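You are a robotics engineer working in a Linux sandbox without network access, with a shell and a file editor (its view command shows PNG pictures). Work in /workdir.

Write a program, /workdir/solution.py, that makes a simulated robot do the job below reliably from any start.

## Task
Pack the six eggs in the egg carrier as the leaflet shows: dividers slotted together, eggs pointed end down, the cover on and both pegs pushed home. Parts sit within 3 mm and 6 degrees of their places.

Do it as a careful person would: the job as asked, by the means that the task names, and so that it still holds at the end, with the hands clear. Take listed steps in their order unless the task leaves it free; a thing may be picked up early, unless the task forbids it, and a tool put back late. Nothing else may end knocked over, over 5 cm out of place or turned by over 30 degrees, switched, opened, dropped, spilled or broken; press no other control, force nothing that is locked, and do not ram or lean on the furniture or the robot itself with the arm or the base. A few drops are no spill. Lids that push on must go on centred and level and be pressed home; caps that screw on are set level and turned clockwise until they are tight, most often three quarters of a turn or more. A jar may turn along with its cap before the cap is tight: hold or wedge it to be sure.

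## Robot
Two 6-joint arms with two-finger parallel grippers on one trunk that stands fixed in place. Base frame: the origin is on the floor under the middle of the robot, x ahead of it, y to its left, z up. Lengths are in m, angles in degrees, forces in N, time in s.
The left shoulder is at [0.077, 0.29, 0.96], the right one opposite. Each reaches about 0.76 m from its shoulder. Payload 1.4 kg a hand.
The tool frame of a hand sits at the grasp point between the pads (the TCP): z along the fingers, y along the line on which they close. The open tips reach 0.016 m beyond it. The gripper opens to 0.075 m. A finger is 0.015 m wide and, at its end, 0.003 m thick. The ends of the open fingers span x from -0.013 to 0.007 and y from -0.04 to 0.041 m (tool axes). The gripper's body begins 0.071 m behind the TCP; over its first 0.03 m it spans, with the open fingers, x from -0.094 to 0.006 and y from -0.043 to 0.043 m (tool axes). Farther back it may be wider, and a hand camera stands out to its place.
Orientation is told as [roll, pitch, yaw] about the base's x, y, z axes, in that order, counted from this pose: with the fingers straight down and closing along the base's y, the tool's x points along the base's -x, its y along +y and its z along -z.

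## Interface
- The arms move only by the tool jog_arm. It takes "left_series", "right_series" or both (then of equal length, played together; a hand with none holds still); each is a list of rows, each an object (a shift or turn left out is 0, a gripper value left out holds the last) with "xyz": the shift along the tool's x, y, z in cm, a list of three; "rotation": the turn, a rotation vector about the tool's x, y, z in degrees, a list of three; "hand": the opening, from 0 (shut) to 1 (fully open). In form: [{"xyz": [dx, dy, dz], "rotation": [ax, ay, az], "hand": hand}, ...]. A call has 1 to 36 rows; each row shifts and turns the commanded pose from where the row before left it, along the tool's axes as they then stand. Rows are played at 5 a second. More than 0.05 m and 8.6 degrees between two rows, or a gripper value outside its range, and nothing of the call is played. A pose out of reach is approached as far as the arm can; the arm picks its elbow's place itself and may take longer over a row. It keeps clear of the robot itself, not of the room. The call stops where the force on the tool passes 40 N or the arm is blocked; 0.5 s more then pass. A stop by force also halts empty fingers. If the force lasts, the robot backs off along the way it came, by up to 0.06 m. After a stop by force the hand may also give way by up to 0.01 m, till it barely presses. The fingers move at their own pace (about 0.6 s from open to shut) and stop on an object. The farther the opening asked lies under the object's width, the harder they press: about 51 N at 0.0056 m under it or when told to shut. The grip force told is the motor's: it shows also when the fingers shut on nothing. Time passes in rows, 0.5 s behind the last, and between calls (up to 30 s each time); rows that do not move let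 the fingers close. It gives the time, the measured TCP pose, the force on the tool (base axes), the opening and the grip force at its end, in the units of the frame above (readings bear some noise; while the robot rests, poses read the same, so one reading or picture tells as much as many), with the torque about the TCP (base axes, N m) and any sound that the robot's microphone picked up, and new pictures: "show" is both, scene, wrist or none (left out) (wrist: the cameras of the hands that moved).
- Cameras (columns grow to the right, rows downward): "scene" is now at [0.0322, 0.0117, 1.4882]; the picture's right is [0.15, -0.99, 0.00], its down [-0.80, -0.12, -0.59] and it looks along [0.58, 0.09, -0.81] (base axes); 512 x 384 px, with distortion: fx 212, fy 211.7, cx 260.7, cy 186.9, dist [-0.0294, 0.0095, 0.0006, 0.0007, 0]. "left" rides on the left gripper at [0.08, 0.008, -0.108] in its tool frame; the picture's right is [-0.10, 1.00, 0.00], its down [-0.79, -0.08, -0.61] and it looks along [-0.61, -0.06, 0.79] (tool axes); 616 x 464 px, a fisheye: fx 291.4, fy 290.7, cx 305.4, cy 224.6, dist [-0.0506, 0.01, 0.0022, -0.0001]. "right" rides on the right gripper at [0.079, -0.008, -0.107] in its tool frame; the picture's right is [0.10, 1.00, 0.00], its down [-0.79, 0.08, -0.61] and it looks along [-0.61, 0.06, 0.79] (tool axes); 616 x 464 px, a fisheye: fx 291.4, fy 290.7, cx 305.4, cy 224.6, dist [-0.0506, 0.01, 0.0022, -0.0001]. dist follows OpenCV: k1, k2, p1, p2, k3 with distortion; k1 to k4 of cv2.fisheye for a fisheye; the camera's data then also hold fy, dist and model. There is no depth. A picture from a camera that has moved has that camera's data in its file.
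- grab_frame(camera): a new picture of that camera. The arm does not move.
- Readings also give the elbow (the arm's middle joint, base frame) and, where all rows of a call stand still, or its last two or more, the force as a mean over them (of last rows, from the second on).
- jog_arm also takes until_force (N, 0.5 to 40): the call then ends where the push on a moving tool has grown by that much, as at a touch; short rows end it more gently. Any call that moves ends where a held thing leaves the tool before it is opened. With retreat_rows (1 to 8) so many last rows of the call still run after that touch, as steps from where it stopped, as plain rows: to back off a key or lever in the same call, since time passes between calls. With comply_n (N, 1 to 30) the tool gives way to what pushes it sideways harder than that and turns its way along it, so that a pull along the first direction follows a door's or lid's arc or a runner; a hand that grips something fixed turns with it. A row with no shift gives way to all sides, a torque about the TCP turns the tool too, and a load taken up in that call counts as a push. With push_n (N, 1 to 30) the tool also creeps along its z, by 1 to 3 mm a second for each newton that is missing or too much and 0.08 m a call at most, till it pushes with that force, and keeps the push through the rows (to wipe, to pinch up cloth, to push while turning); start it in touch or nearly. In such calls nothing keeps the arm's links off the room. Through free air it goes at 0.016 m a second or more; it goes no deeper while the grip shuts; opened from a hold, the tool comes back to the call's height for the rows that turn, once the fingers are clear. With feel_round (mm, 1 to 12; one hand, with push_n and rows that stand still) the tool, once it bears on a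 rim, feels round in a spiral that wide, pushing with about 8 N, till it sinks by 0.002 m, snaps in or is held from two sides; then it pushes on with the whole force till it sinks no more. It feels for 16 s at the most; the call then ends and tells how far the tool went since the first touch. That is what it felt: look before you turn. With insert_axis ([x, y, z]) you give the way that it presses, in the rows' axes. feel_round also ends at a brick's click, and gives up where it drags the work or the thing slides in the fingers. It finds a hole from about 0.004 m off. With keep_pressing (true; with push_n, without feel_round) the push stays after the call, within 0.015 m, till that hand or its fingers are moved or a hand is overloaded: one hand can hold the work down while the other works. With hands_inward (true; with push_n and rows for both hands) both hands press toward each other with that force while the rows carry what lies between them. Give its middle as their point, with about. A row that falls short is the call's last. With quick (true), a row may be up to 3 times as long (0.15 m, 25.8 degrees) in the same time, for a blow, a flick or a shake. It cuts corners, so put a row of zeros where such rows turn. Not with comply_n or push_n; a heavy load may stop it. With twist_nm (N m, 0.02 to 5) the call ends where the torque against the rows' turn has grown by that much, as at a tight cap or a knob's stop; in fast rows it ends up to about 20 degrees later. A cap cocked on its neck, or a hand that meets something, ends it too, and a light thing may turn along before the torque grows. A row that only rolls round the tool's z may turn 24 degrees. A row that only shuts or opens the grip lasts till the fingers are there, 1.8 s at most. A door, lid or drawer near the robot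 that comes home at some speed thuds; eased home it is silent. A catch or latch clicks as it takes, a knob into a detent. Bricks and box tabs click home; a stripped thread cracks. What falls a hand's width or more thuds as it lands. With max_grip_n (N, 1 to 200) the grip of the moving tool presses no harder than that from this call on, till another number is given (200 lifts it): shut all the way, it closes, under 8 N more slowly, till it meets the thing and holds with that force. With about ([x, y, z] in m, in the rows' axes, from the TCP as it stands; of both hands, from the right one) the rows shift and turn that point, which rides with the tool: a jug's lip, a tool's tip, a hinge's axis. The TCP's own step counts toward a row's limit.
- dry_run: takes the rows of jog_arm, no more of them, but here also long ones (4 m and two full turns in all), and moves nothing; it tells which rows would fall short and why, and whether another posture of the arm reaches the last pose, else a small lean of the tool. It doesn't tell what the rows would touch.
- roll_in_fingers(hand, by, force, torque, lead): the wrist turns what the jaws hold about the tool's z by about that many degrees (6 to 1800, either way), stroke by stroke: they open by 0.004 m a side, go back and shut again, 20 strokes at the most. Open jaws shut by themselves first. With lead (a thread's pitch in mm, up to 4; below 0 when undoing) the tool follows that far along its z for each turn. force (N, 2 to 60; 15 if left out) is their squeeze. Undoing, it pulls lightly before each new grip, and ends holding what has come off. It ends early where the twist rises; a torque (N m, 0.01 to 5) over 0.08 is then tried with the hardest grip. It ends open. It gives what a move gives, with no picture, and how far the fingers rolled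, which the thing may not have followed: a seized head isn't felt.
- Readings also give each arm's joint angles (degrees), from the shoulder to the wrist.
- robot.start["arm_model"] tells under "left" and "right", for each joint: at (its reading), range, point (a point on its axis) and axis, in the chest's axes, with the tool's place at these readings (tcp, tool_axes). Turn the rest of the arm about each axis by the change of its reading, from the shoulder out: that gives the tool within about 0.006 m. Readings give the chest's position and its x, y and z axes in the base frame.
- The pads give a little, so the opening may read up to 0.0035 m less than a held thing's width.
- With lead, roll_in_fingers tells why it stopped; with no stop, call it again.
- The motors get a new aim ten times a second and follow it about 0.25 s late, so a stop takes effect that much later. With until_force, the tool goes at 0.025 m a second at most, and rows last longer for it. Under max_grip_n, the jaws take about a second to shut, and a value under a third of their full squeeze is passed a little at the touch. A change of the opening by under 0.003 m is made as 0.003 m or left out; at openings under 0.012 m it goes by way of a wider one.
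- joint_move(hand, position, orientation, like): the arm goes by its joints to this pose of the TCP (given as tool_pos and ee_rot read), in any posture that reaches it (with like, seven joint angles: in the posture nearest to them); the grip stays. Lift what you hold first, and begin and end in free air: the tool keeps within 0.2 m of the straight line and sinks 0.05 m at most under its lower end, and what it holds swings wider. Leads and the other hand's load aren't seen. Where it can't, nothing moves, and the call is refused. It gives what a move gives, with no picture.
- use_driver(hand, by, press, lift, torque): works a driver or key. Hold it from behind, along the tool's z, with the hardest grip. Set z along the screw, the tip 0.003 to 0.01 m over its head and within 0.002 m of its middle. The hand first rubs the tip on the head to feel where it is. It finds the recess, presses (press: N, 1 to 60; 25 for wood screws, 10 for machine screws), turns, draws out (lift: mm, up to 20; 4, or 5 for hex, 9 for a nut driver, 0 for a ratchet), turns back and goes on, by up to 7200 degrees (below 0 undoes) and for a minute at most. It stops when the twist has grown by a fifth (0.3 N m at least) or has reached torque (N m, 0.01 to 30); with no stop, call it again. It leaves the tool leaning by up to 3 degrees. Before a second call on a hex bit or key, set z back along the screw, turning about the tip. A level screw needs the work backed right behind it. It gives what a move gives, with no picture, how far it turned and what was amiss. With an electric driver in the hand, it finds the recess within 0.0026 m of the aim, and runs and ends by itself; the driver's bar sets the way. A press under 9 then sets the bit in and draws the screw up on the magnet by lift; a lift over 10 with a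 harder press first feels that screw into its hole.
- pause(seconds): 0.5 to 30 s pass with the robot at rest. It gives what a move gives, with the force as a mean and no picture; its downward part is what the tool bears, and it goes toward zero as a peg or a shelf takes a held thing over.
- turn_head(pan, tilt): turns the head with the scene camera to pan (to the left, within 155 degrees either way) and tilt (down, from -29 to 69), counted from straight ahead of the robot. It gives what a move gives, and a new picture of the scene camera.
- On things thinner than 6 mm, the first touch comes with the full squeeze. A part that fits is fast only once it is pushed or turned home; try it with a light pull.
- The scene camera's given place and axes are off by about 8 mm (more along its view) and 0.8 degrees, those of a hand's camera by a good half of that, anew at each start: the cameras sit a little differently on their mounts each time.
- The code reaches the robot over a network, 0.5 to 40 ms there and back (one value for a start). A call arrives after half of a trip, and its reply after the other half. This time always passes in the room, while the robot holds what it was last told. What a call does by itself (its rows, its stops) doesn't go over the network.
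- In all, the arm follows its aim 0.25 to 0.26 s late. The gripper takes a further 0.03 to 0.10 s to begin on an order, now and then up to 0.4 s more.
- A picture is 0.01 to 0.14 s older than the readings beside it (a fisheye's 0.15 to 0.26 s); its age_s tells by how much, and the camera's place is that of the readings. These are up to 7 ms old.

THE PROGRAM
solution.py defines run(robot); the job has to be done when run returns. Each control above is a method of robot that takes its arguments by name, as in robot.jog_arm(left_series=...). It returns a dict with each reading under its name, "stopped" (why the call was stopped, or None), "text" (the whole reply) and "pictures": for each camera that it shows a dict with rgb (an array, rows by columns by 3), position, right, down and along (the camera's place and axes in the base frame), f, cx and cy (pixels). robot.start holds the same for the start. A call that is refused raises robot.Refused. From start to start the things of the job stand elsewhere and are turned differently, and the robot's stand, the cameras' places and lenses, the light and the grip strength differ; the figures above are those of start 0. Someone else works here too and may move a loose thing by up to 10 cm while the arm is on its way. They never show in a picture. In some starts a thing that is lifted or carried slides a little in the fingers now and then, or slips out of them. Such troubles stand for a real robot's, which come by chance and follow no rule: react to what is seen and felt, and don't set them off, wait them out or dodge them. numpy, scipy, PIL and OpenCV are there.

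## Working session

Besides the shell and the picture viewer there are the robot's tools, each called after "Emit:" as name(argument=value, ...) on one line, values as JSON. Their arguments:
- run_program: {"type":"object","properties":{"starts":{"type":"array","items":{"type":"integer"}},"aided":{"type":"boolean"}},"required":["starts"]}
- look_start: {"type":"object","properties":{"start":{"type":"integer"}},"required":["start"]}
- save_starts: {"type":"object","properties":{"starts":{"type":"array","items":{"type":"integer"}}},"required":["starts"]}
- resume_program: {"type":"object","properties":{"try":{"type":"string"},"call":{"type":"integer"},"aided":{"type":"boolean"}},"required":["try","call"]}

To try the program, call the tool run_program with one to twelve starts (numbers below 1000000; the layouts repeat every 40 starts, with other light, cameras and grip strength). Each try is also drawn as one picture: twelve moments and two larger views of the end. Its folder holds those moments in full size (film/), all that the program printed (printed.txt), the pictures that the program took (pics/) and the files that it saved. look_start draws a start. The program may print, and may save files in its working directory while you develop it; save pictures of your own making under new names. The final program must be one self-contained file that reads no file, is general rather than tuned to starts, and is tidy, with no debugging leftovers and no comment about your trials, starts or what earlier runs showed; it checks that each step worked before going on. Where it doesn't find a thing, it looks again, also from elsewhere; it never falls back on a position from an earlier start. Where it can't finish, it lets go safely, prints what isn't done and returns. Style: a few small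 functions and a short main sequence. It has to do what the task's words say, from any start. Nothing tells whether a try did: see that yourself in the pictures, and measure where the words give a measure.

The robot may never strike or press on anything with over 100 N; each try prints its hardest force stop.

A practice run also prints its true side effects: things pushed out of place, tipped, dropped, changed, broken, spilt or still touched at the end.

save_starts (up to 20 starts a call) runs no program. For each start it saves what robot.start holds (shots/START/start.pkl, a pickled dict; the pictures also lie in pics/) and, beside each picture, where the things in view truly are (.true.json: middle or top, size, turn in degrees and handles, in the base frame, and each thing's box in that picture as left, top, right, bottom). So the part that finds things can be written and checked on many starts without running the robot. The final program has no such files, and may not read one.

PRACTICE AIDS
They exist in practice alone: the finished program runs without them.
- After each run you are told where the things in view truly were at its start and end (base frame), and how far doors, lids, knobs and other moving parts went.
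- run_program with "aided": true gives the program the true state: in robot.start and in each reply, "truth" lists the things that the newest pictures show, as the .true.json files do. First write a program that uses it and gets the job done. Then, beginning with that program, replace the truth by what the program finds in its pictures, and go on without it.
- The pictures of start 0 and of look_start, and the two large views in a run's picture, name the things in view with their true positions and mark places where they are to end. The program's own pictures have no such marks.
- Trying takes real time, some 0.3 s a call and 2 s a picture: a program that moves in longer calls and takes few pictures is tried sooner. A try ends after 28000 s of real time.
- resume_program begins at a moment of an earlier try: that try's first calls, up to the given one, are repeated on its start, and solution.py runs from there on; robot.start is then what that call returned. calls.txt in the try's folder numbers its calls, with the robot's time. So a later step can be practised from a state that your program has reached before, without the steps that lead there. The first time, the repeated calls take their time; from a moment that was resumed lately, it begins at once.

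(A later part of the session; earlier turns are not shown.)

```bash
cd /workdir; wc -l src/*.py; cat src/70_handling.py
```

```text
  140 src/10_geometry.py
  225 src/20_shapes.py
  315 src/30_vision.py
  121 src/40_arm.py
  160 src/50_cell.py
  188 src/60_survey.py
  262 src/70_handling.py
  360 src/80_steps.py
   77 src/90_main.py
 1848 total


# ---------------------------------------------------------------- picking and putting

PAD = np.array([-2.0, 0.0, 8.0])
CARRIER_DOUBT, COVER_PLAY = np.array([(2, 2, 2, 0.5, 0.5, 1), (1, 1, 0.05, 0.02, 0.02, 0.4)])


def grips(point, orientations):
    """Tool poses that put the middle of the pads on a point."""
    return shift(*point) @ orientations @ shift(*-PAD)


def shallow(thing, eye):
    """Whether a small thing is seen so flatly that its place on the ground cannot be told."""
    return thing.shape.radius < 30 and (eye - thing.middle)[2] < 0.47 * norm(eye - thing.middle)


def see(cell, view, thing, reach, least=0.5):
    """Updates a thing's pose from a view. What a hand holds can only slide and turn between the pads."""
    start, middle, small = thing.pose, thing.middle, thing.shape.radius < 30
    if isinstance(thing.bearer, Arm):
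        plane = thing.bearer.pose @ shift(*PAD) @ turn("x", 90.0)
        score = locate(view, thing, reach, 0 if small else 1.5 * reach, cell.things, (0.4, 0.4), plane)
        if thing.shape is PEG and score < 0.7:
            twin = thing.copy()
            turned = locate(view, twin, reach, 25, cell.things, (0.4, 0.4), plane)
            score, thing.pose = (turned, twin.pose) if turned > score + 0.1 else (score, thing.pose)
    elif shallow(thing, view.eye):
        score = locate(view, thing, reach, 0, cell.things, frame=shift(*middle - view.eye) @ view.pose)
    elif thing.shape is EGG:
        score = locate(view, thing, reach, 0, cell.things, (max(reach / 4, 1.5), 0.4), shift(*middle))
    else:
        slack = max(reach / 4 * small, 1.5), 0.4
        score = locate(view, thing, reach, 30 * reach / thing.shape.radius, cell.things, slack)
    if score < least:
        thing.pose = start
        raise Lost(thing)
    if small:
        doubt_distance(cell, view, thing, middle, score)


def doubt_distance(cell, view, thing, before, score):
    """One picture tells a small thing's distance badly, so a large change of that is kept only if it fits better."""
    found, moved, ray = thing.pose, thing.middle - before, (thing.middle - view.eye) / norm(thing.middle - view.eye)
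    most = 0.7 + 2 * norm(np.cross(moved, ray))
    thing.pose = shift(*ray * (np.clip(moved @ ray, -most, most) - moved @ ray)) @ found
    if view.agreement(thing, cell.things) < score - 0.15:
        thing.pose = found


def hidden(blocker, thing, pose, eye):
    """How much of a thing at a pose lies behind the blocker."""
    sights = apply(pose @ shift(*thing.shape.middle), corners((-10, -10, -10), (10, 10, 20), (2, 2, 2)))
    return blocker.hides(sights, eye).mean()


def picking_cost(cell, arm, thing, grasps, opening):
    """What each grasp costs. The hand should not reach far past the thing, where the leaflet leans."""
    tools = thing.pose @ grasps
    x, _, z = np.moveaxis(apply(tools, np.concatenate(fingers(opening) + HOUSINGS)[::3]), -1, 0)
    beyond = (x - 0.45 * (z - TABLE)).max(-1) - max(thing.middle[0] + 30, cell.tray.middle[0] + 150)
    unseen = np.array([hidden(cell.deck, thing, thing.pose, eye) for eye in (tools @ arm.mount)[:, :3, 3]])
    return cell.cost(arm, tools, opening, [thing.original], 40) + np.maximum(beyond, 0) / 3 + 40 * unseen


def choose(cell, arm, thing, grasps, seats, openings, penalty=0.0):
    """The cheapest grasp and seat in the carrier for a thing, after their cost. Both are relative poses.

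    The penalty may depend on the seat (rows) and the grasp (columns).
    """
    if arm.held:
        grasps, costs = inv(thing.local)[None], np.zeros((len(seats), 1))
    else:
        costs = np.zeros((len(seats), 1)) + picking_cost(cell, arm, thing, grasps, openings[0]) + penalty
    able = costs < costs.min() + 25
    tools = cell.carrier.pose @ seats[:, None] @ grasps
    costs[able] += cell.cost(arm, tools[able], openings[1], [thing.original], 50)
    for i, j in zip(*np.nonzero(able & (costs < costs[able].min() + 5))):
        costs[i, j] += 5 * hidden(cell.carrier, thing, cell.carrier.pose @ seats[i], (tools[i, j] @ arm.mount)[:3, 3])
    seat, grasp = np.unravel_index(np.where(able, costs, np.inf).argmin(), costs.shape)
    return costs[seat, grasp], arm, grasps[grasp], seats[seat]


def cheapest(plans, thing):
    cost, *plan = min(plans, key=lambda plan: plan[0])
    if cost >= 1000:
        raise Failed(f"the {thing.name} or its place is out of reach")
    return plan


def approach(cell, arm, thing, grasp, opening):
    """Brings the open fingers round a thing, guided by the hand's camera."""
    landmark = thing.bearer if thing.name == "divider" and thing.bearer else thing
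    cell.park(cell.other(arm))
    if shallow(thing, (thing.pose @ grasp @ arm.mount)[:3, 3]):
        cell.watch(arm, thing.middle, None, 55, 210)
        see(cell, *cell.look(arm), thing, 22)
    cell.travel(arm, raised(thing.pose @ grasp, 50.0), opening)
    see(cell, *cell.look(arm), landmark, 22, 0.4)
    if arm.strain(thing.pose @ grasp) > 30:
        raise Failed(f"the {thing.name} is farther off than it seemed")
    for lift in (22.0, 0.0, 0.0, 0.0):
        arm.slide(raised(thing.pose @ grasp, lift), within=0.6 + lift / 20)
        see(cell, *cell.look(arm), landmark, 6, 0.35)
        miss = norm((inv(thing.pose @ grasp) @ arm.pose)[:3, 3] * (0.5, 1, 0.5))
        if miss < 0.9:
            break
    if miss > 3:
        raise Failed(f"the fingers do not get round the {thing.name}")


def grab(arm, thing, grasp, widths, force):
    """Closes the fingers on a thing that is between them; they have to end up between the two widths apart."""
    opening = arm.width
    arm.relax()
    arm.shut(force)
    if not widths[0] < arm.width < widths[1]:
        withdraw(arm, max(opening, 16))
        raise Lost(thing)
    thing.origin = thing.bearer, thing.local
    arm.hold(thing, widths[0])
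    thing.local = shift(y=-apply(thing.local @ grasp, PAD[None])[0, 1]) @ thing.local
    thing.local = squared(thing.local) if thing.shape is not EGG else thing.local


def take(cell, arm, thing, grasp, widths, force, opening):
    approach(cell, arm, thing, grasp, opening)
    grab(arm, thing, grasp, widths, force)


def squared(local):
    """A flat-sided thing's pose in the hand once the pads have turned it parallel to them."""
    axes = np.concatenate([local[:3, :3].T, -local[:3, :3].T])
    axis = axes[axes[:, 1].argmax()]
    twist = Rotation.align_vectors([(0, 1, 0)], [axis])[0].as_rotvec(degrees=True)
    return shift(*PAD) @ to_pose(np.r_[0, 0, 0, twist]) @ shift(*-PAD) @ local


def withdraw(arm, opening, bearer=None, lift=45.0):
    """Lets go and lifts the hand clear."""
    arm.relax()
    arm.open(opening, bearer)
    arm.slide(shift(z=lift) @ arm.pose, step=7, tries=0)


def carry(cell, arm, goal):
    """Takes the held thing to where the tool is at the goal. An egg stays low, where a fall would not break it."""
    cell.park(cell.other(arm))
    if arm.held.shape is not EGG or norm(between(arm.pose, goal)[:2]) < 30:
        return cell.travel(arm, goal)
    for tool in cell.low_way(arm, goal):
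        arm.slide(tool, step=22, tries=0)


def put_back(cell, arm):
    """Sets the held thing down where it was taken from; a divider goes into the rack's nearest slot."""
    thing = arm.held
    bearer, place = (cell.rack, RACK_SLOTS[0][1]) if thing.name == "divider" else thing.origin
    goal = Thing(thing.name, thing.shape, place, bearer).pose @ inv(thing.local)
    carry(cell, arm, shift(z=45.0) @ goal)
    arm.slide(goal, step=4, most=6)
    withdraw(arm, arm.width + 9)
    thing.bearer, thing.local = bearer, place


def find_posts(cell, view):
    """Refines the covered carrier's pose by its posts, which have some play in the cover's slots."""
    fit([view], {cell.carrier: (cell.carrier.pose, CARRIER_DOUBT)}, cell.things)
    posts = Thing("posts", CARRIER, cell.carrier.pose)
    fit([view], {posts: (posts.pose, COVER_PLAY)}, cell.things)
    cell.carrier.pose = posts.pose


def inspect(cell, arm, thing, observer, reach):
    """Sees where the carrier stands and how a thing sits; the observer's camera adds a view from the side."""
    carrier, views = cell.carrier, cell.look(*filter(None, (arm, observer)))
    first, second = (thing, carrier) if thing.shape is COVER else (carrier, thing)
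    see(cell, views[0], first, reach, 0.4)
    if carrier.shape is COVERED:
        find_posts(cell, views[0])
    freedom = {thing: (thing.pose, np.full(6, reach / 16 if observer else 0.2))}
    if carrier.shape is CARRIER:
        freedom = {carrier: (carrier.pose, CARRIER_DOUBT), **freedom}
    if observer:
        twin = first.copy()
        locate(views[1], twin, 10, 2, cell.things, (2.5, 0.7))
        views[1].pose = first.pose @ inv(twin.pose) @ views[1].pose
        freedom[views[1]] = carrier.pose, np.repeat([2, 0.5], 3)
    if len(views[-1].outline(second, cell.things)[0]) > 30:
        if reach > 5 or views[-1].agreement(second, cell.things) < 0.4:
            see(cell, views[-1], second, reach, 0.3 if reach > 5 else 0.15)
    fit(views, freedom, cell.things)


def follow(cell, arm, goals, observer):
    """Takes the held thing through goals that are relative to the carrier. Backs out if it is blocked."""
    thing, passed = arm.held, []

    def tool_for(goal):
        return cell.carrier.pose @ goal @ inv(thing.local)

    try:
        for goal in goals:
            arm.slide(tool_for(goal), step=4, within=0.6, most=8)
            inspect(cell, arm, thing, observer, 5)
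            error = between(arm.pose, tool_for(goal))
            if max(norm(error[:3]), norm(error[3:])) > 4:
                break
            passed.append(goal)
    finally:
        if len(passed) < len(goals):
            arm.relax()
            for goal in passed[::-1] or goals[:1]:
                arm.slide(tool_for(goal), tries=0)
    return len(passed) == len(goals)


def put(cell, arm, seat, way, observer=None, doubt=(0.0, 0.0, 0.0)):
    """Brings the held thing to a seat, which is relative to the carrier. The way is a list of offsets from the seat.

    If the thing is blocked, the way is tried again a little to either side, by steps of the doubt.
    """
    thing = arm.held
    carry(cell, arm, shift(z=15.0) @ cell.carrier.pose @ seat @ way[0] @ inv(thing.local))
    if observer:
        cell.watch(observer, thing.middle - (0, 0, 30), None, 35, 250)
    for side in (0, 1, -1, 2, -2) if any(doubt) else (0, 0):
        inspect(cell, arm, thing, observer, 16)
        if follow(cell, arm, seat @ shift(*side * np.array(doubt)) @ np.array(way), observer):
            return
    raise Failed(f"the {thing.name} does not go into its place")


def sits(thing, seat, arm):
    """Whether a thing is in its seat as far as the arm's camera can tell, that is, across its line of sight."""
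    centre = shift(*thing.shape.middle)
    error = to_step(inv(seat @ centre) @ thing.local @ centre)
    error *= (thing.name != "divider", 1, 1, 1, 1, thing.shape is not EGG)
    ray = (inv(thing.pose @ centre) @ arm.pose @ arm.mount)[:3, 3]
    error /= 2 if thing.shape is EGG else 1
    return norm(np.cross(error[:3], ray / norm(ray))) < 2.8 and norm(error[:3]) < 7 and norm(error[3:]) < 5


def approve(cell, arm, thing, seat, observer=None):
    """Marks a thing as done once a camera has seen it in its seat; looks from other sides while that is in doubt."""
    judge = observer or arm
    for turned in (0, -40, 40):
        if turned:
            arm, observer = judge, None
            cell.park(cell.other(arm))
            cell.watch(arm, thing.middle, bearing(arm, thing.middle) + turned, 55, 220)
        try:
            inspect(cell, arm, thing, observer, 8)
        except Lost as lost:
            if lost.thing is not thing or turned > 0:
                raise
            continue
        if sits(thing, seat, judge):
            thing.seated, thing.local = True, seat
            return
    raise Failed(f"the {thing.name} does not sit right")
```

```bash
cd /workdir; cat src/80_steps.py; cat src/90_main.py
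```

```text
# ---------------------------------------------------------------- the steps of the job

def drag_plans(cell):
    """Ways for the carrier (as poses, with a cost) to a free place between the tray and the cover, lying crosswise."""
    carrier = cell.carrier
    start = np.r_[carrier.pose[:2, 3], heading(carrier.pose)]
    outline = carrier.shape.points[carrier.shape.points[:, 2] < 45][::6] + (0, 0, 5)
    ticks, plans = np.linspace(0, 1, 25)[:, None], []
    for dx, dy, yaw in product((0, 25), (0, 25, 50), (-115, -90, -65, 65, 90, 115)):
        way = np.array([335 + dx, max(cell.tray.middle[1] + 240, 0) + dy, yaw]) - start
        way[2] = (way[2] + 180) % 360 - 180
        for pace in ((1, 1, 1), (0.5, 0.5, 2.5), (2, 0.4, 2), (0.4, 2, 2), (2, 2, 0.5))[:5 * (abs(way[2]) < 110)]:
            poses = flat(*(start + way * ticks ** np.array(pace)).T)
            gaps = cell.distance(apply(poses, outline), [carrier, *cell.riders(carrier)]).min(1)
            cost = 60 / max(gaps[3:].min() - 4, 0.01) + (dx + dy) / 15 + abs(abs(yaw) - 90) / 8 + abs(way[2]) / 60
            plans.append((cost + 0.2 * (pace != (1, 1, 1)), poses))
    return sorted(plans, key=lambda plan: plan[0])[:12]


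def plan_drag(cell):
    """The best arm, grasp of a post, the post's width in that grasp and way for the carrier."""
    best = (1000, None)
    for (cost, poses), arm, end, yaw in product(drag_plans(cell), cell.free_arms(), (98, -98), range(0, 360, 90)):
        for pitch in (0, 15, 28, 40):
            grasp, width = grips((end, 0, 92), aimed(yaw, pitch)), 10 if yaw % 180 else 28
            total = cost + pitch / 20 + arm.strain(np.r_[poses, shift(z=55.0) @ poses[[0, -1]]] @ grasp).max()
            if total < best[0]:
                best = total, (arm, grasp, width, poses)
    if best[1] is None:
        raise Failed("the carrier cannot be brought within reach")
    return best[1]


def bring_carrier(cell):
    """Slides the carrier by a post to where both hands reach all of it."""
    arm, grasp, width, poses = plan_drag(cell)
    if norm(between(poses[0], poses[-1]) * (1, 1, 1, 0, 0, 2)) < 30:
        return
    take(cell, arm, cell.carrier, grasp, (width - 4, width + 2), 40, width + 26)
    height = shift(z=cell.carrier.pose[2, 3] - TABLE)
    for pose in poses[2::2]:
        arm.slide(height @ pose @ inv(cell.carrier.local), step=12, tries=0, most=20)
    withdraw(arm, width + 26)
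    cell.carrier.pose = level(cell.carrier.pose)
    see(cell, *cell.look(arm), cell.carrier, 16)


def either_way(seat):
    return seat @ turn("z", np.array([0.0, 180.0]))


def divider_way(cell, divider):
    """The way into a divider's seat. The long one swings in past the posts; a short one enters one groove first."""
    if divider.shape is LONG:
        across = np.sign(np.sin(2 * np.radians(heading(cell.carrier.pose) - bearing(cell.right, cell.carrier.middle))))
        return shift(z=np.array([45, 29, 29, -1.5])) @ turn("z", across * np.array([35, 15, 0, 0.0]))
    x, z, lean = np.array([(-2.5, 36, 6), (-2.5, 25.5, 6), (0.7, 25.5, 6), (0.5, 17, 0), (0, -1.5, 0)]).T
    return shift(x, 0, z) @ turn("y", lean)


def plan_divider(cell, divider, seat):
    """The tool's way out of the rack (relative to the divider there), the divider's pose in the hand, and its seat.

    Far dividers are only reached with the hand rolled. One that cannot lean that far jams in its slot,
    so it is swung up about the rack's edge till its overhanging corner prises it out against the table.
    """
    arm, asides = cell.left, (0,) if divider.shape is LONG else (14, -14)
    yaw, pitch, roll, aside = options((0, 180), (0, 10, 20), range(-26, 27), asides)
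    lean, hinge = np.clip(roll, -SLOT_PLAY, SLOT_PLAY), shift(-44.4 * np.sign(aside))
    swing, held = -39 * np.sign(aside) * (roll != lean), grips((aside, 0, 21), aimed(0, pitch, roll - lean))
    swung = [hinge @ turn("y", swing * i / 12) @ inv(hinge) @ held for i in range(13)]
    lifted = [shift(z=lift) @ swung[-1] for lift in range(4, 37, 4)]
    ways = turn("z", yaw) @ turn("x", lean) @ np.array(swung + lifted)
    upright = turn("z", yaw) @ grips((aside, 0, 21), aimed(0, pitch))
    costs = arm.strain(divider.pose @ ways).max(0) + cell.cost(arm, divider.pose @ ways[12], 3, [divider])
    seats, entry = cell.carrier.pose @ either_way(seat), divider_way(cell, divider)[0] @ turn("y", 4.0)
    costs = costs + 1.5 * np.abs(roll) + np.abs(swing) / 5 + pitch / 5 + [
        cell.cost(arm, flip @ upright, 14, [divider], 60) + arm.strain(flip @ entry @ upright) / 2 for flip in seats]
    flip, best = np.unravel_index(costs.argmin(), costs.shape)
    return cheapest([(costs.min(), ways[:, best], inv(upright[best]), either_way(seat)[flip])], divider)


def draw_divider(cell, arm, divider, way, in_hand):
    """Takes a divider out of the rack. The fingers come down nearly shut, so that they cannot catch the rails."""
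    approach(cell, arm, divider, shift(z=5.0) @ way[0], 22)
    arm.open(8)
    arm.slide(divider.pose @ way[0], step=3, tries=3)
    way, prised = divider.pose @ way, not np.allclose(way[0], way[1])
    grab(arm, divider, inv(divider.pose) @ way[0], (0.8, 5.8), 12 if prised else 40)
    divider.local = in_hand
    arm.play(shift(*arm.pose[:3, 3] - way[0, :3, 3]) @ way)
    if arm.has_dropped(40):
        raise Lost(divider)


def fit_divider(cell):
    """Takes the next divider from the rack and slots it into the carrier."""
    slot, divider = next((slot, divider) for slot, divider in enumerate(cell.dividers) if not divider.seated)
    arm, (way, in_hand, seat) = cell.left, plan_divider(cell, divider, DIVIDER_SEATS[slot])
    if not arm.held:
        draw_divider(cell, arm, divider, way, in_hand)
    put(cell, arm, seat, divider_way(cell, divider), cell.right, (0.6, 0.8, 0))
    withdraw(arm, 14, cell.carrier)
    approve(cell, arm, divider, seat, cell.right)


def egg_opening(cell, egg):
    return 51 if egg.bearer is cell.carrier else 60


def plan_egg(cell, arm, egg, cup):
    plans, seats, opening = [], cup @ turn("z", np.arange(0, 360, 7.5)), egg_opening(cell, egg)
    yaw = bearing(arm, egg.middle) - heading(egg.pose) + np.arange(-90, 91, 7.5)
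    for pitch in (12, 22, 30, 37, 43):
        grasps = grips((0, 0, 31), aimed(yaw, pitch)) @ shift(-1.5, 0, -3.0)
        costs = picking_cost(cell, arm, egg, grasps, opening)
        plans.append(choose(cell, arm, egg, grasps[[costs.argmin()]], seats, (opening, 49), pitch / 15))
    return min(plans, key=lambda plan: plan[0])


def take_egg(cell, arm, egg, grasp):
    take(cell, arm, egg, grasp, (38, 51), 24, egg_opening(cell, egg))
    arm.slide(shift(z=18.0) @ arm.pose, step=7, tries=0)


def plan_turning(cell, arm, egg):
    """A grasp round a fallen egg's waist, and the tool's pose over an empty cup of the tray that rights it most."""
    waist, pitches = egg.pose @ shift(z=26.0), range(-30, 51, 10)
    tools = grips(waist[:3, 3], aimed(*options(bearing(arm, egg.middle) + np.arange(-100, 101, 10), pitches)))
    grasps = inv(egg.pose) @ tools
    costs = picking_cost(cell, arm, egg, grasps, egg_opening(cell, egg)) + 150 * grasps[:, 2, 1] ** 2
    cups = apply(cell.tray.pose, np.c_[TRAY_CUPS, np.full(6, 26 + EGG_SEAT)])
    cups = cups[cell.distance(cups, [egg, cell.tray]) > 25]
    yaws = np.arange(-60, 61, 30)
    ends = np.concatenate([grips(cup, aimed(*options(bearing(arm, cup) + yaws, pitches))) for cup in cups])
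    costs = costs + cell.cost(arm, ends, 60, [egg], 40)[:, None] + tilt(ends[:, None] @ inv(grasps)) / 2
    end, grasp = np.unravel_index(costs.argmin(), costs.shape)
    return costs.min(), arm, grasps[grasp], ends[end] @ inv(grasps[grasp])


def turn_egg(cell, egg):
    """Takes a fallen egg back to the tray, and stands it there as upright as one move can."""
    arm, grasp, place = cheapest([plan_turning(cell, arm, egg) for arm in cell.arms], egg)
    take_egg(cell, arm, egg, grasp)
    egg.origin = None, place
    put_back(cell, arm)
    examine_egg(cell, egg)


def next_egg(cell, cup):
    """The egg that is easiest to put in a cup, and its plan. One that lies awkwardly goes by way of the tray."""
    for turns in range(5):
        loose = [egg for egg in cell.loose("egg") if egg.bearer] or cell.loose("egg")
        eggs = {arm: min(loose, key=lambda egg: norm(egg.middle - arm.root) + norm(egg.middle - cell.carrier.middle))
                for arm in [arm for arm in cell.arms if arm.held] or cell.arms}
        plan = min((plan_egg(cell, arm, egg, cup) for arm, egg in eggs.items()), key=lambda plan: plan[0])
        arm, egg = plan[1], eggs[plan[1]]
        if arm.held or (tilt(egg.pose) < 45 and plan[0] < 40 + 25 * turns):
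            return egg, plan
        turn_egg(cell, egg)
    raise Failed("an egg cannot be stood upright")


def pack_egg(cell):
    """Stands an egg in the farthest empty cup as it stood before, pointed end down."""
    cup = max(cell.vacant("egg", EGG_SEATS), key=lambda cup: norm((cell.carrier.pose @ cup)[:3, 3] - cell.right.root))
    egg, plan = next_egg(cell, cup)
    arm, grasp, seat = cheapest([plan], egg)
    if not arm.held:
        take_egg(cell, arm, egg, grasp)
    put(cell, arm, seat, shift(z=np.array([33, 12, 0.0])))
    withdraw(arm, 51, cell.carrier)
    approve(cell, arm, egg, seat)


def leaning_eggs(cell):
    """The eggs that lean in their cups, each with its pose there, as both cameras see them from straight above."""
    carrier, views, leaning = cell.carrier, [], []
    for arm, turned in ((cell.right, 60), (cell.left, -60)):
        cell.park(cell.other(arm))
        cell.watch(arm, carrier.middle, bearing(arm, carrier.middle) + turned, 90, 210)
        view, before = *cell.look(arm), carrier.pose
        see(cell, view, carrier, 16)
        fit([view], {carrier: (carrier.pose, CARRIER_DOUBT)}, cell.things)
        for earlier in views:
            earlier.pose = carrier.pose @ inv(before) @ earlier.pose
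        views.append(view)
    for egg in cell.all("egg"):
        twin = egg.copy()
        for _ in range(2):
            fit(views, {twin: (egg.pose @ shift(z=EGG_PIVOT), np.array([0.1, 0.1, 0.1, 8, 8, 0.01]))}, cell.things)
        if max(view.agreement(twin, cell.things) for view in views) < 0.35:
            egg.seated = False
            raise Lost(egg)
        if tilt(inv(carrier.pose) @ twin.pose) > 4.2:
            leaning.append((egg, inv(carrier.pose) @ twin.pose))
    return leaning


def straighten_eggs(cell):
    """Takes up each egg that leans, and stands it upright."""
    while cell.loose("egg"):
        pack_egg(cell)
    for _ in range(4):
        leaning = leaning_eggs(cell)
        if not leaning:
            return
        for egg, pose in leaning:
            egg.seated, egg.local = False, pose
            pack_egg(cell)


def plan_cover(cell):
    yaw, pitch = options((0, 180), (0, 10, 20, -10))
    grasps, seats = grips((0, 0, 46), aimed(yaw, pitch)), either_way(COVER_SEAT)
    return cheapest([choose(cell, cell.left, cell.cover, grasps, seats, (40, 35), np.abs(pitch) / 10)], cell.cover)


def fit_cover(cell):
    """Lowers the cover over the posts. Once on them it just sinks, since a jerk would make the eggs lean."""
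    arm, grasp, seat = plan_cover(cell)
    if not arm.held:
        take(cell, arm, cell.cover, grasp, (12, 18), 45, 40)
        arm.slide(shift(z=25.0) @ arm.pose, tries=0)
    put(cell, arm, seat, shift(z=np.array([66, 40, 33, 24.0])), cell.right, (1.3, 0, 0))
    arm.slide(shift(z=(cell.carrier.pose @ seat - cell.cover.pose)[2, 3] - 1) @ arm.pose, step=2.5, tries=0, most=6)
    withdraw(arm, 35, cell.carrier)
    approve(cell, arm, cell.cover, seat, cell.right)
    cell.carrier.shape = COVERED
    cell.things = [thing for thing in cell.things if thing.bearer is not cell.carrier]


def peg_grasps(askew, pitches):
    """Grasps of a peg's head, across it or lengthwise above the shank, and a penalty for each."""
    side, askew, pitch = options((0, 90, 180, 270), askew, pitches)
    lengthwise = side % 180 > 0
    height = 3.5 + 5.5 * lengthwise + 10 * np.sin(np.radians(pitch)) + 7.6 * np.cos(np.radians(pitch))
    grasps = grips((-17 + lengthwise, 0, height), aimed(side + askew, pitch))
    return grasps, 2 * lengthwise + np.abs(askew) / 4 + (pitch / 20) ** 2


def any_peg_grasps():
    return peg_grasps((0, -14, 14, -28, 28), (0, 12, 22, 32, 42, 51))


def beyond_grasp(cell, peg):
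    grasps, _ = any_peg_grasps()
    return not peg.bearer and min(picking_cost(cell, arm, peg, grasps, 38).min() for arm in cell.arms) > 25


def rake_peg(cell, peg):
    """Draws a peg nearer with the shut fingers, which reach farthest when the hand lies on its side."""
    arm = min(cell.arms, key=lambda arm: norm(peg.middle - arm.root))
    outward = flat(*peg.pose[:2, 3], bearing(arm, peg.middle))
    beyond, side = options(range(-4, 13, 2), (-1, 1))
    hooks = outward @ shift(beyond, 0, 7) @ aimed(-10 * side, 63) @ turn("z", 75 * side) @ shift(z=-14.0)
    pull = outward @ shift(-80.0) @ inv(outward)
    costs = cell.cost(arm, hooks, 0, [peg], 30) + cell.cost(arm, pull @ hooks, 0, [peg], 30) - 2 * beyond
    hook, = cheapest([(costs.min(), hooks[costs.argmin()])], peg)
    approach(cell, arm, peg, inv(peg.pose) @ shift(z=20.0) @ hook, 0)
    arm.slide(shift(z=-22.0) @ arm.pose, step=4, tries=2, most=7)
    arm.slide(pull @ arm.pose, tries=0, most=7)
    withdraw(arm, 30)
    peg.pose = pull @ peg.pose
    refind(cell, peg)


def plan_peg(cell, peg, grasps, seats, openings, penalty):
    arms = [peg.bearer] if peg.bearer in cell.arms else cell.arms
    return min((choose(cell, arm, peg, grasps, seats, openings, penalty) for arm in arms), key=lambda plan: plan[0])


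def plan_entry(cell, peg, entry):
    grasps, penalty = peg_grasps((0,), (0, 12, 22))
    return plan_peg(cell, peg, grasps, entry[None], (34, 24), penalty)


def plan_relay(cell, peg, entry):
    """A way to lay the peg on the cover such that one of the hands can put it in from there."""
    x, y, yaw = options((-50, 50), (-42, 42), range(0, 360, 30))
    seats = shift(x, y, 78.0) @ turn("z", yaw)
    grasps, penalty = any_peg_grasps()
    later = [[plan_entry(cell, peg.copy(cell.carrier.pose @ seat @ inv(peg.pose)), entry)[0]] for seat in seats]
    return plan_peg(cell, peg, grasps, seats, (38, 26), penalty + later)


def enter_peg(cell, peg, entry):
    """Puts a peg's tip through a post. One that lies awkwardly is first laid on the cover and taken anew."""
    for relay in (True, False)[int(plan_entry(cell, peg, entry)[0] < 20):]:
        plan = plan_relay if relay else plan_entry
        arm, grasp, seat = cheapest([plan(cell, peg, entry)], peg)
        if not arm.held:
            take(cell, arm, peg, grasp, (10, 20), 25, 36)
            arm.slide(raised(arm.pose, 25.0), step=7, tries=0)
            arm, _, seat = cheapest([plan(cell, peg, entry)], peg)
        way = [(0, 14), (0, 0.5)] if relay else [(-24, 12), (-22, 2.3), (-10, 2.3), (0, 2.3)]
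        put(cell, arm, seat, [shift(x, 0, z) for x, z in way], None, (0, 0.7, 0.4))
        withdraw(arm, arm.width + 8, cell.carrier)
        inspect(cell, arm, peg, None, 8)


def plan_pinch(cell, peg, home):
    yaw, pitch = options((90, 270), (0, 10, 20, 30))
    height = 14 + 10 * np.sin(np.radians(pitch)) + 7.6 * np.cos(np.radians(pitch))
    pinches = home @ grips((-15, 0, height), aimed(yaw, pitch))
    costs = np.array([cell.cost(arm, cell.carrier.pose @ pinches, 74, [peg], 45) + pitch / 10 for arm in cell.arms])
    arm, best = np.unravel_index(costs.argmin(), costs.shape)
    return cheapest([(costs.min(), cell.arms[arm], pinches[best])], peg)


def push_peg_home(cell, peg, home):
    """Squeezes the peg's head against its post, so that the carrier is not pushed about."""
    arm, pinch = plan_pinch(cell, peg, home)
    for _ in range(3):
        approach(cell, arm, cell.carrier, pinch, 75)
        arm.shut(60)
        span = arm.width
        withdraw(arm, span + 20)
        if 24 < span < 29.5:
            peg.local = home
            return approve(cell, arm, peg, home)
        pinch = shift(z=2.0 if span > 24 else -2.0) @ pinch
    raise Lost(peg)


def is_begun(peg, home):
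    """Whether a peg's tip is already in the post."""
    return norm(between(home @ shift(-9.0), peg.pose) * (1, 1, 1, 0.5, 0.5, 0.5)) < 14


def fit_peg(cell):
    """Puts the next peg into the post that suits it best, and pushes it home."""
    peg = min(cell.loose("peg"), key=lambda peg: (peg.bearer is None, norm(peg.middle - cell.right.root)))
    for _ in range(3):
        if beyond_grasp(cell, peg):
            rake_peg(cell, peg)
    seats = cell.vacant("peg", PEG_SEATS)
    begun = [seat for seat in seats if is_begun(peg, cell.carrier.pose @ seat)]
    seat = begun[0] if begun else min(seats, key=lambda seat: plan_entry(cell, peg, seat @ shift(-15.0))[0])
    if peg.bearer in cell.arms or not begun:
        enter_peg(cell, peg, seat @ shift(-15.0))
    push_peg_home(cell, peg, seat)


def check_pegs(cell):
    """Looks at both pegs once more, and pushes home one that has crept out."""
    while cell.loose("peg"):
        fit_peg(cell)
    for peg in cell.all("peg"):
        arm, seat = min(cell.arms, key=lambda arm: norm(peg.middle - arm.root)), peg.local
        cell.park(cell.other(arm))
        cell.watch(arm, cell.carrier.middle + (peg.middle - cell.carrier.middle) / 2, None, 80, 230)
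        peg.seated = False
        inspect(cell, arm, peg, None, 12)
        if sits(peg, seat, arm):
            peg.seated, peg.local = True, seat
        else:
            fit_peg(cell)


# ---------------------------------------------------------------- the job

STEPS = [("finding the parts", survey), ("bringing the carrier near", bring_carrier),
         *[(f"divider {n} of 3", fit_divider) for n in (1, 2, 3)], *[(f"egg {n} of 6", pack_egg) for n in range(1, 7)],
         ("standing the eggs upright", straighten_eggs), ("the cover", fit_cover),
         *[(f"peg {n} of 2", fit_peg) for n in (1, 2)], ("checking the pegs", check_pegs)]


def clear_hands(cell):
    """Lifts the hands off whatever they touch. Returns the thing that one of them has lost or let go, if any."""
    lost = None
    for arm in cell.arms:
        if arm.has_dropped() or (arm.held and arm.held is cell.carrier):
            lost = arm.held
            withdraw(arm, arm.width + 12)
            fall(lost)
        elif arm.pose[2, 3] < TABLE + 130:
            arm.relax()
            arm.slide(raised(arm.pose, 40.0), step=7, tries=0)
    return lost


def fall(thing):
    """Supposes that a thing has fallen straight down, or back into its place if that is near."""
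    place = Thing(thing.name, thing.shape, thing.origin[1], thing.origin[0])
    near = norm((place.middle - thing.middle)[:2]) < 25
    thing.bearer, thing.local = thing.origin if near else (None, level(thing.pose))


def recover(cell, trouble):
    """Finds out anew where things are. A thing that has been held through several setbacks is set down."""
    lost = clear_hands(cell) or (trouble.thing if isinstance(trouble, Lost) else None)
    for arm in cell.arms:
        if arm.held and cell.setbacks % 3 == 0:
            put_back(cell, arm)
    if lost and lost.bearer not in cell.arms:
        refind(cell, lost)
    if lost and lost is cell.carrier:
        bring_carrier(cell)


def complete(cell, step):
    """Does a step; after trouble it looks again and takes the step up from where things then are."""
    trouble = None
    for cell.setbacks in range(8):
        try:
            if trouble:
                recover(cell, trouble)
            return step(cell)
        except (Failed, cell.robot.Refused) as new:
            trouble = new
    raise Failed(trouble)


def finish(cell):
    """Sets down whatever is still held and takes the hands away."""
    clear_hands(cell)
    for arm in sorted(cell.arms, key=lambda arm: arm.held is None):
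        if arm.held:
            put_back(cell, arm)
        cell.park(arm)


def run(robot):
    cell, left = Cell(robot), list(STEPS)
    try:
        while left:
            complete(cell, left[0][1])
            left.pop(0)
    except Exception as trouble:
        print(f"Not done: {', '.join(name for name, _ in left)} ({trouble}).")
    try:
        complete(cell, finish)
    except Failed as trouble:
        print(f"The hands are not clear ({trouble}).")
```

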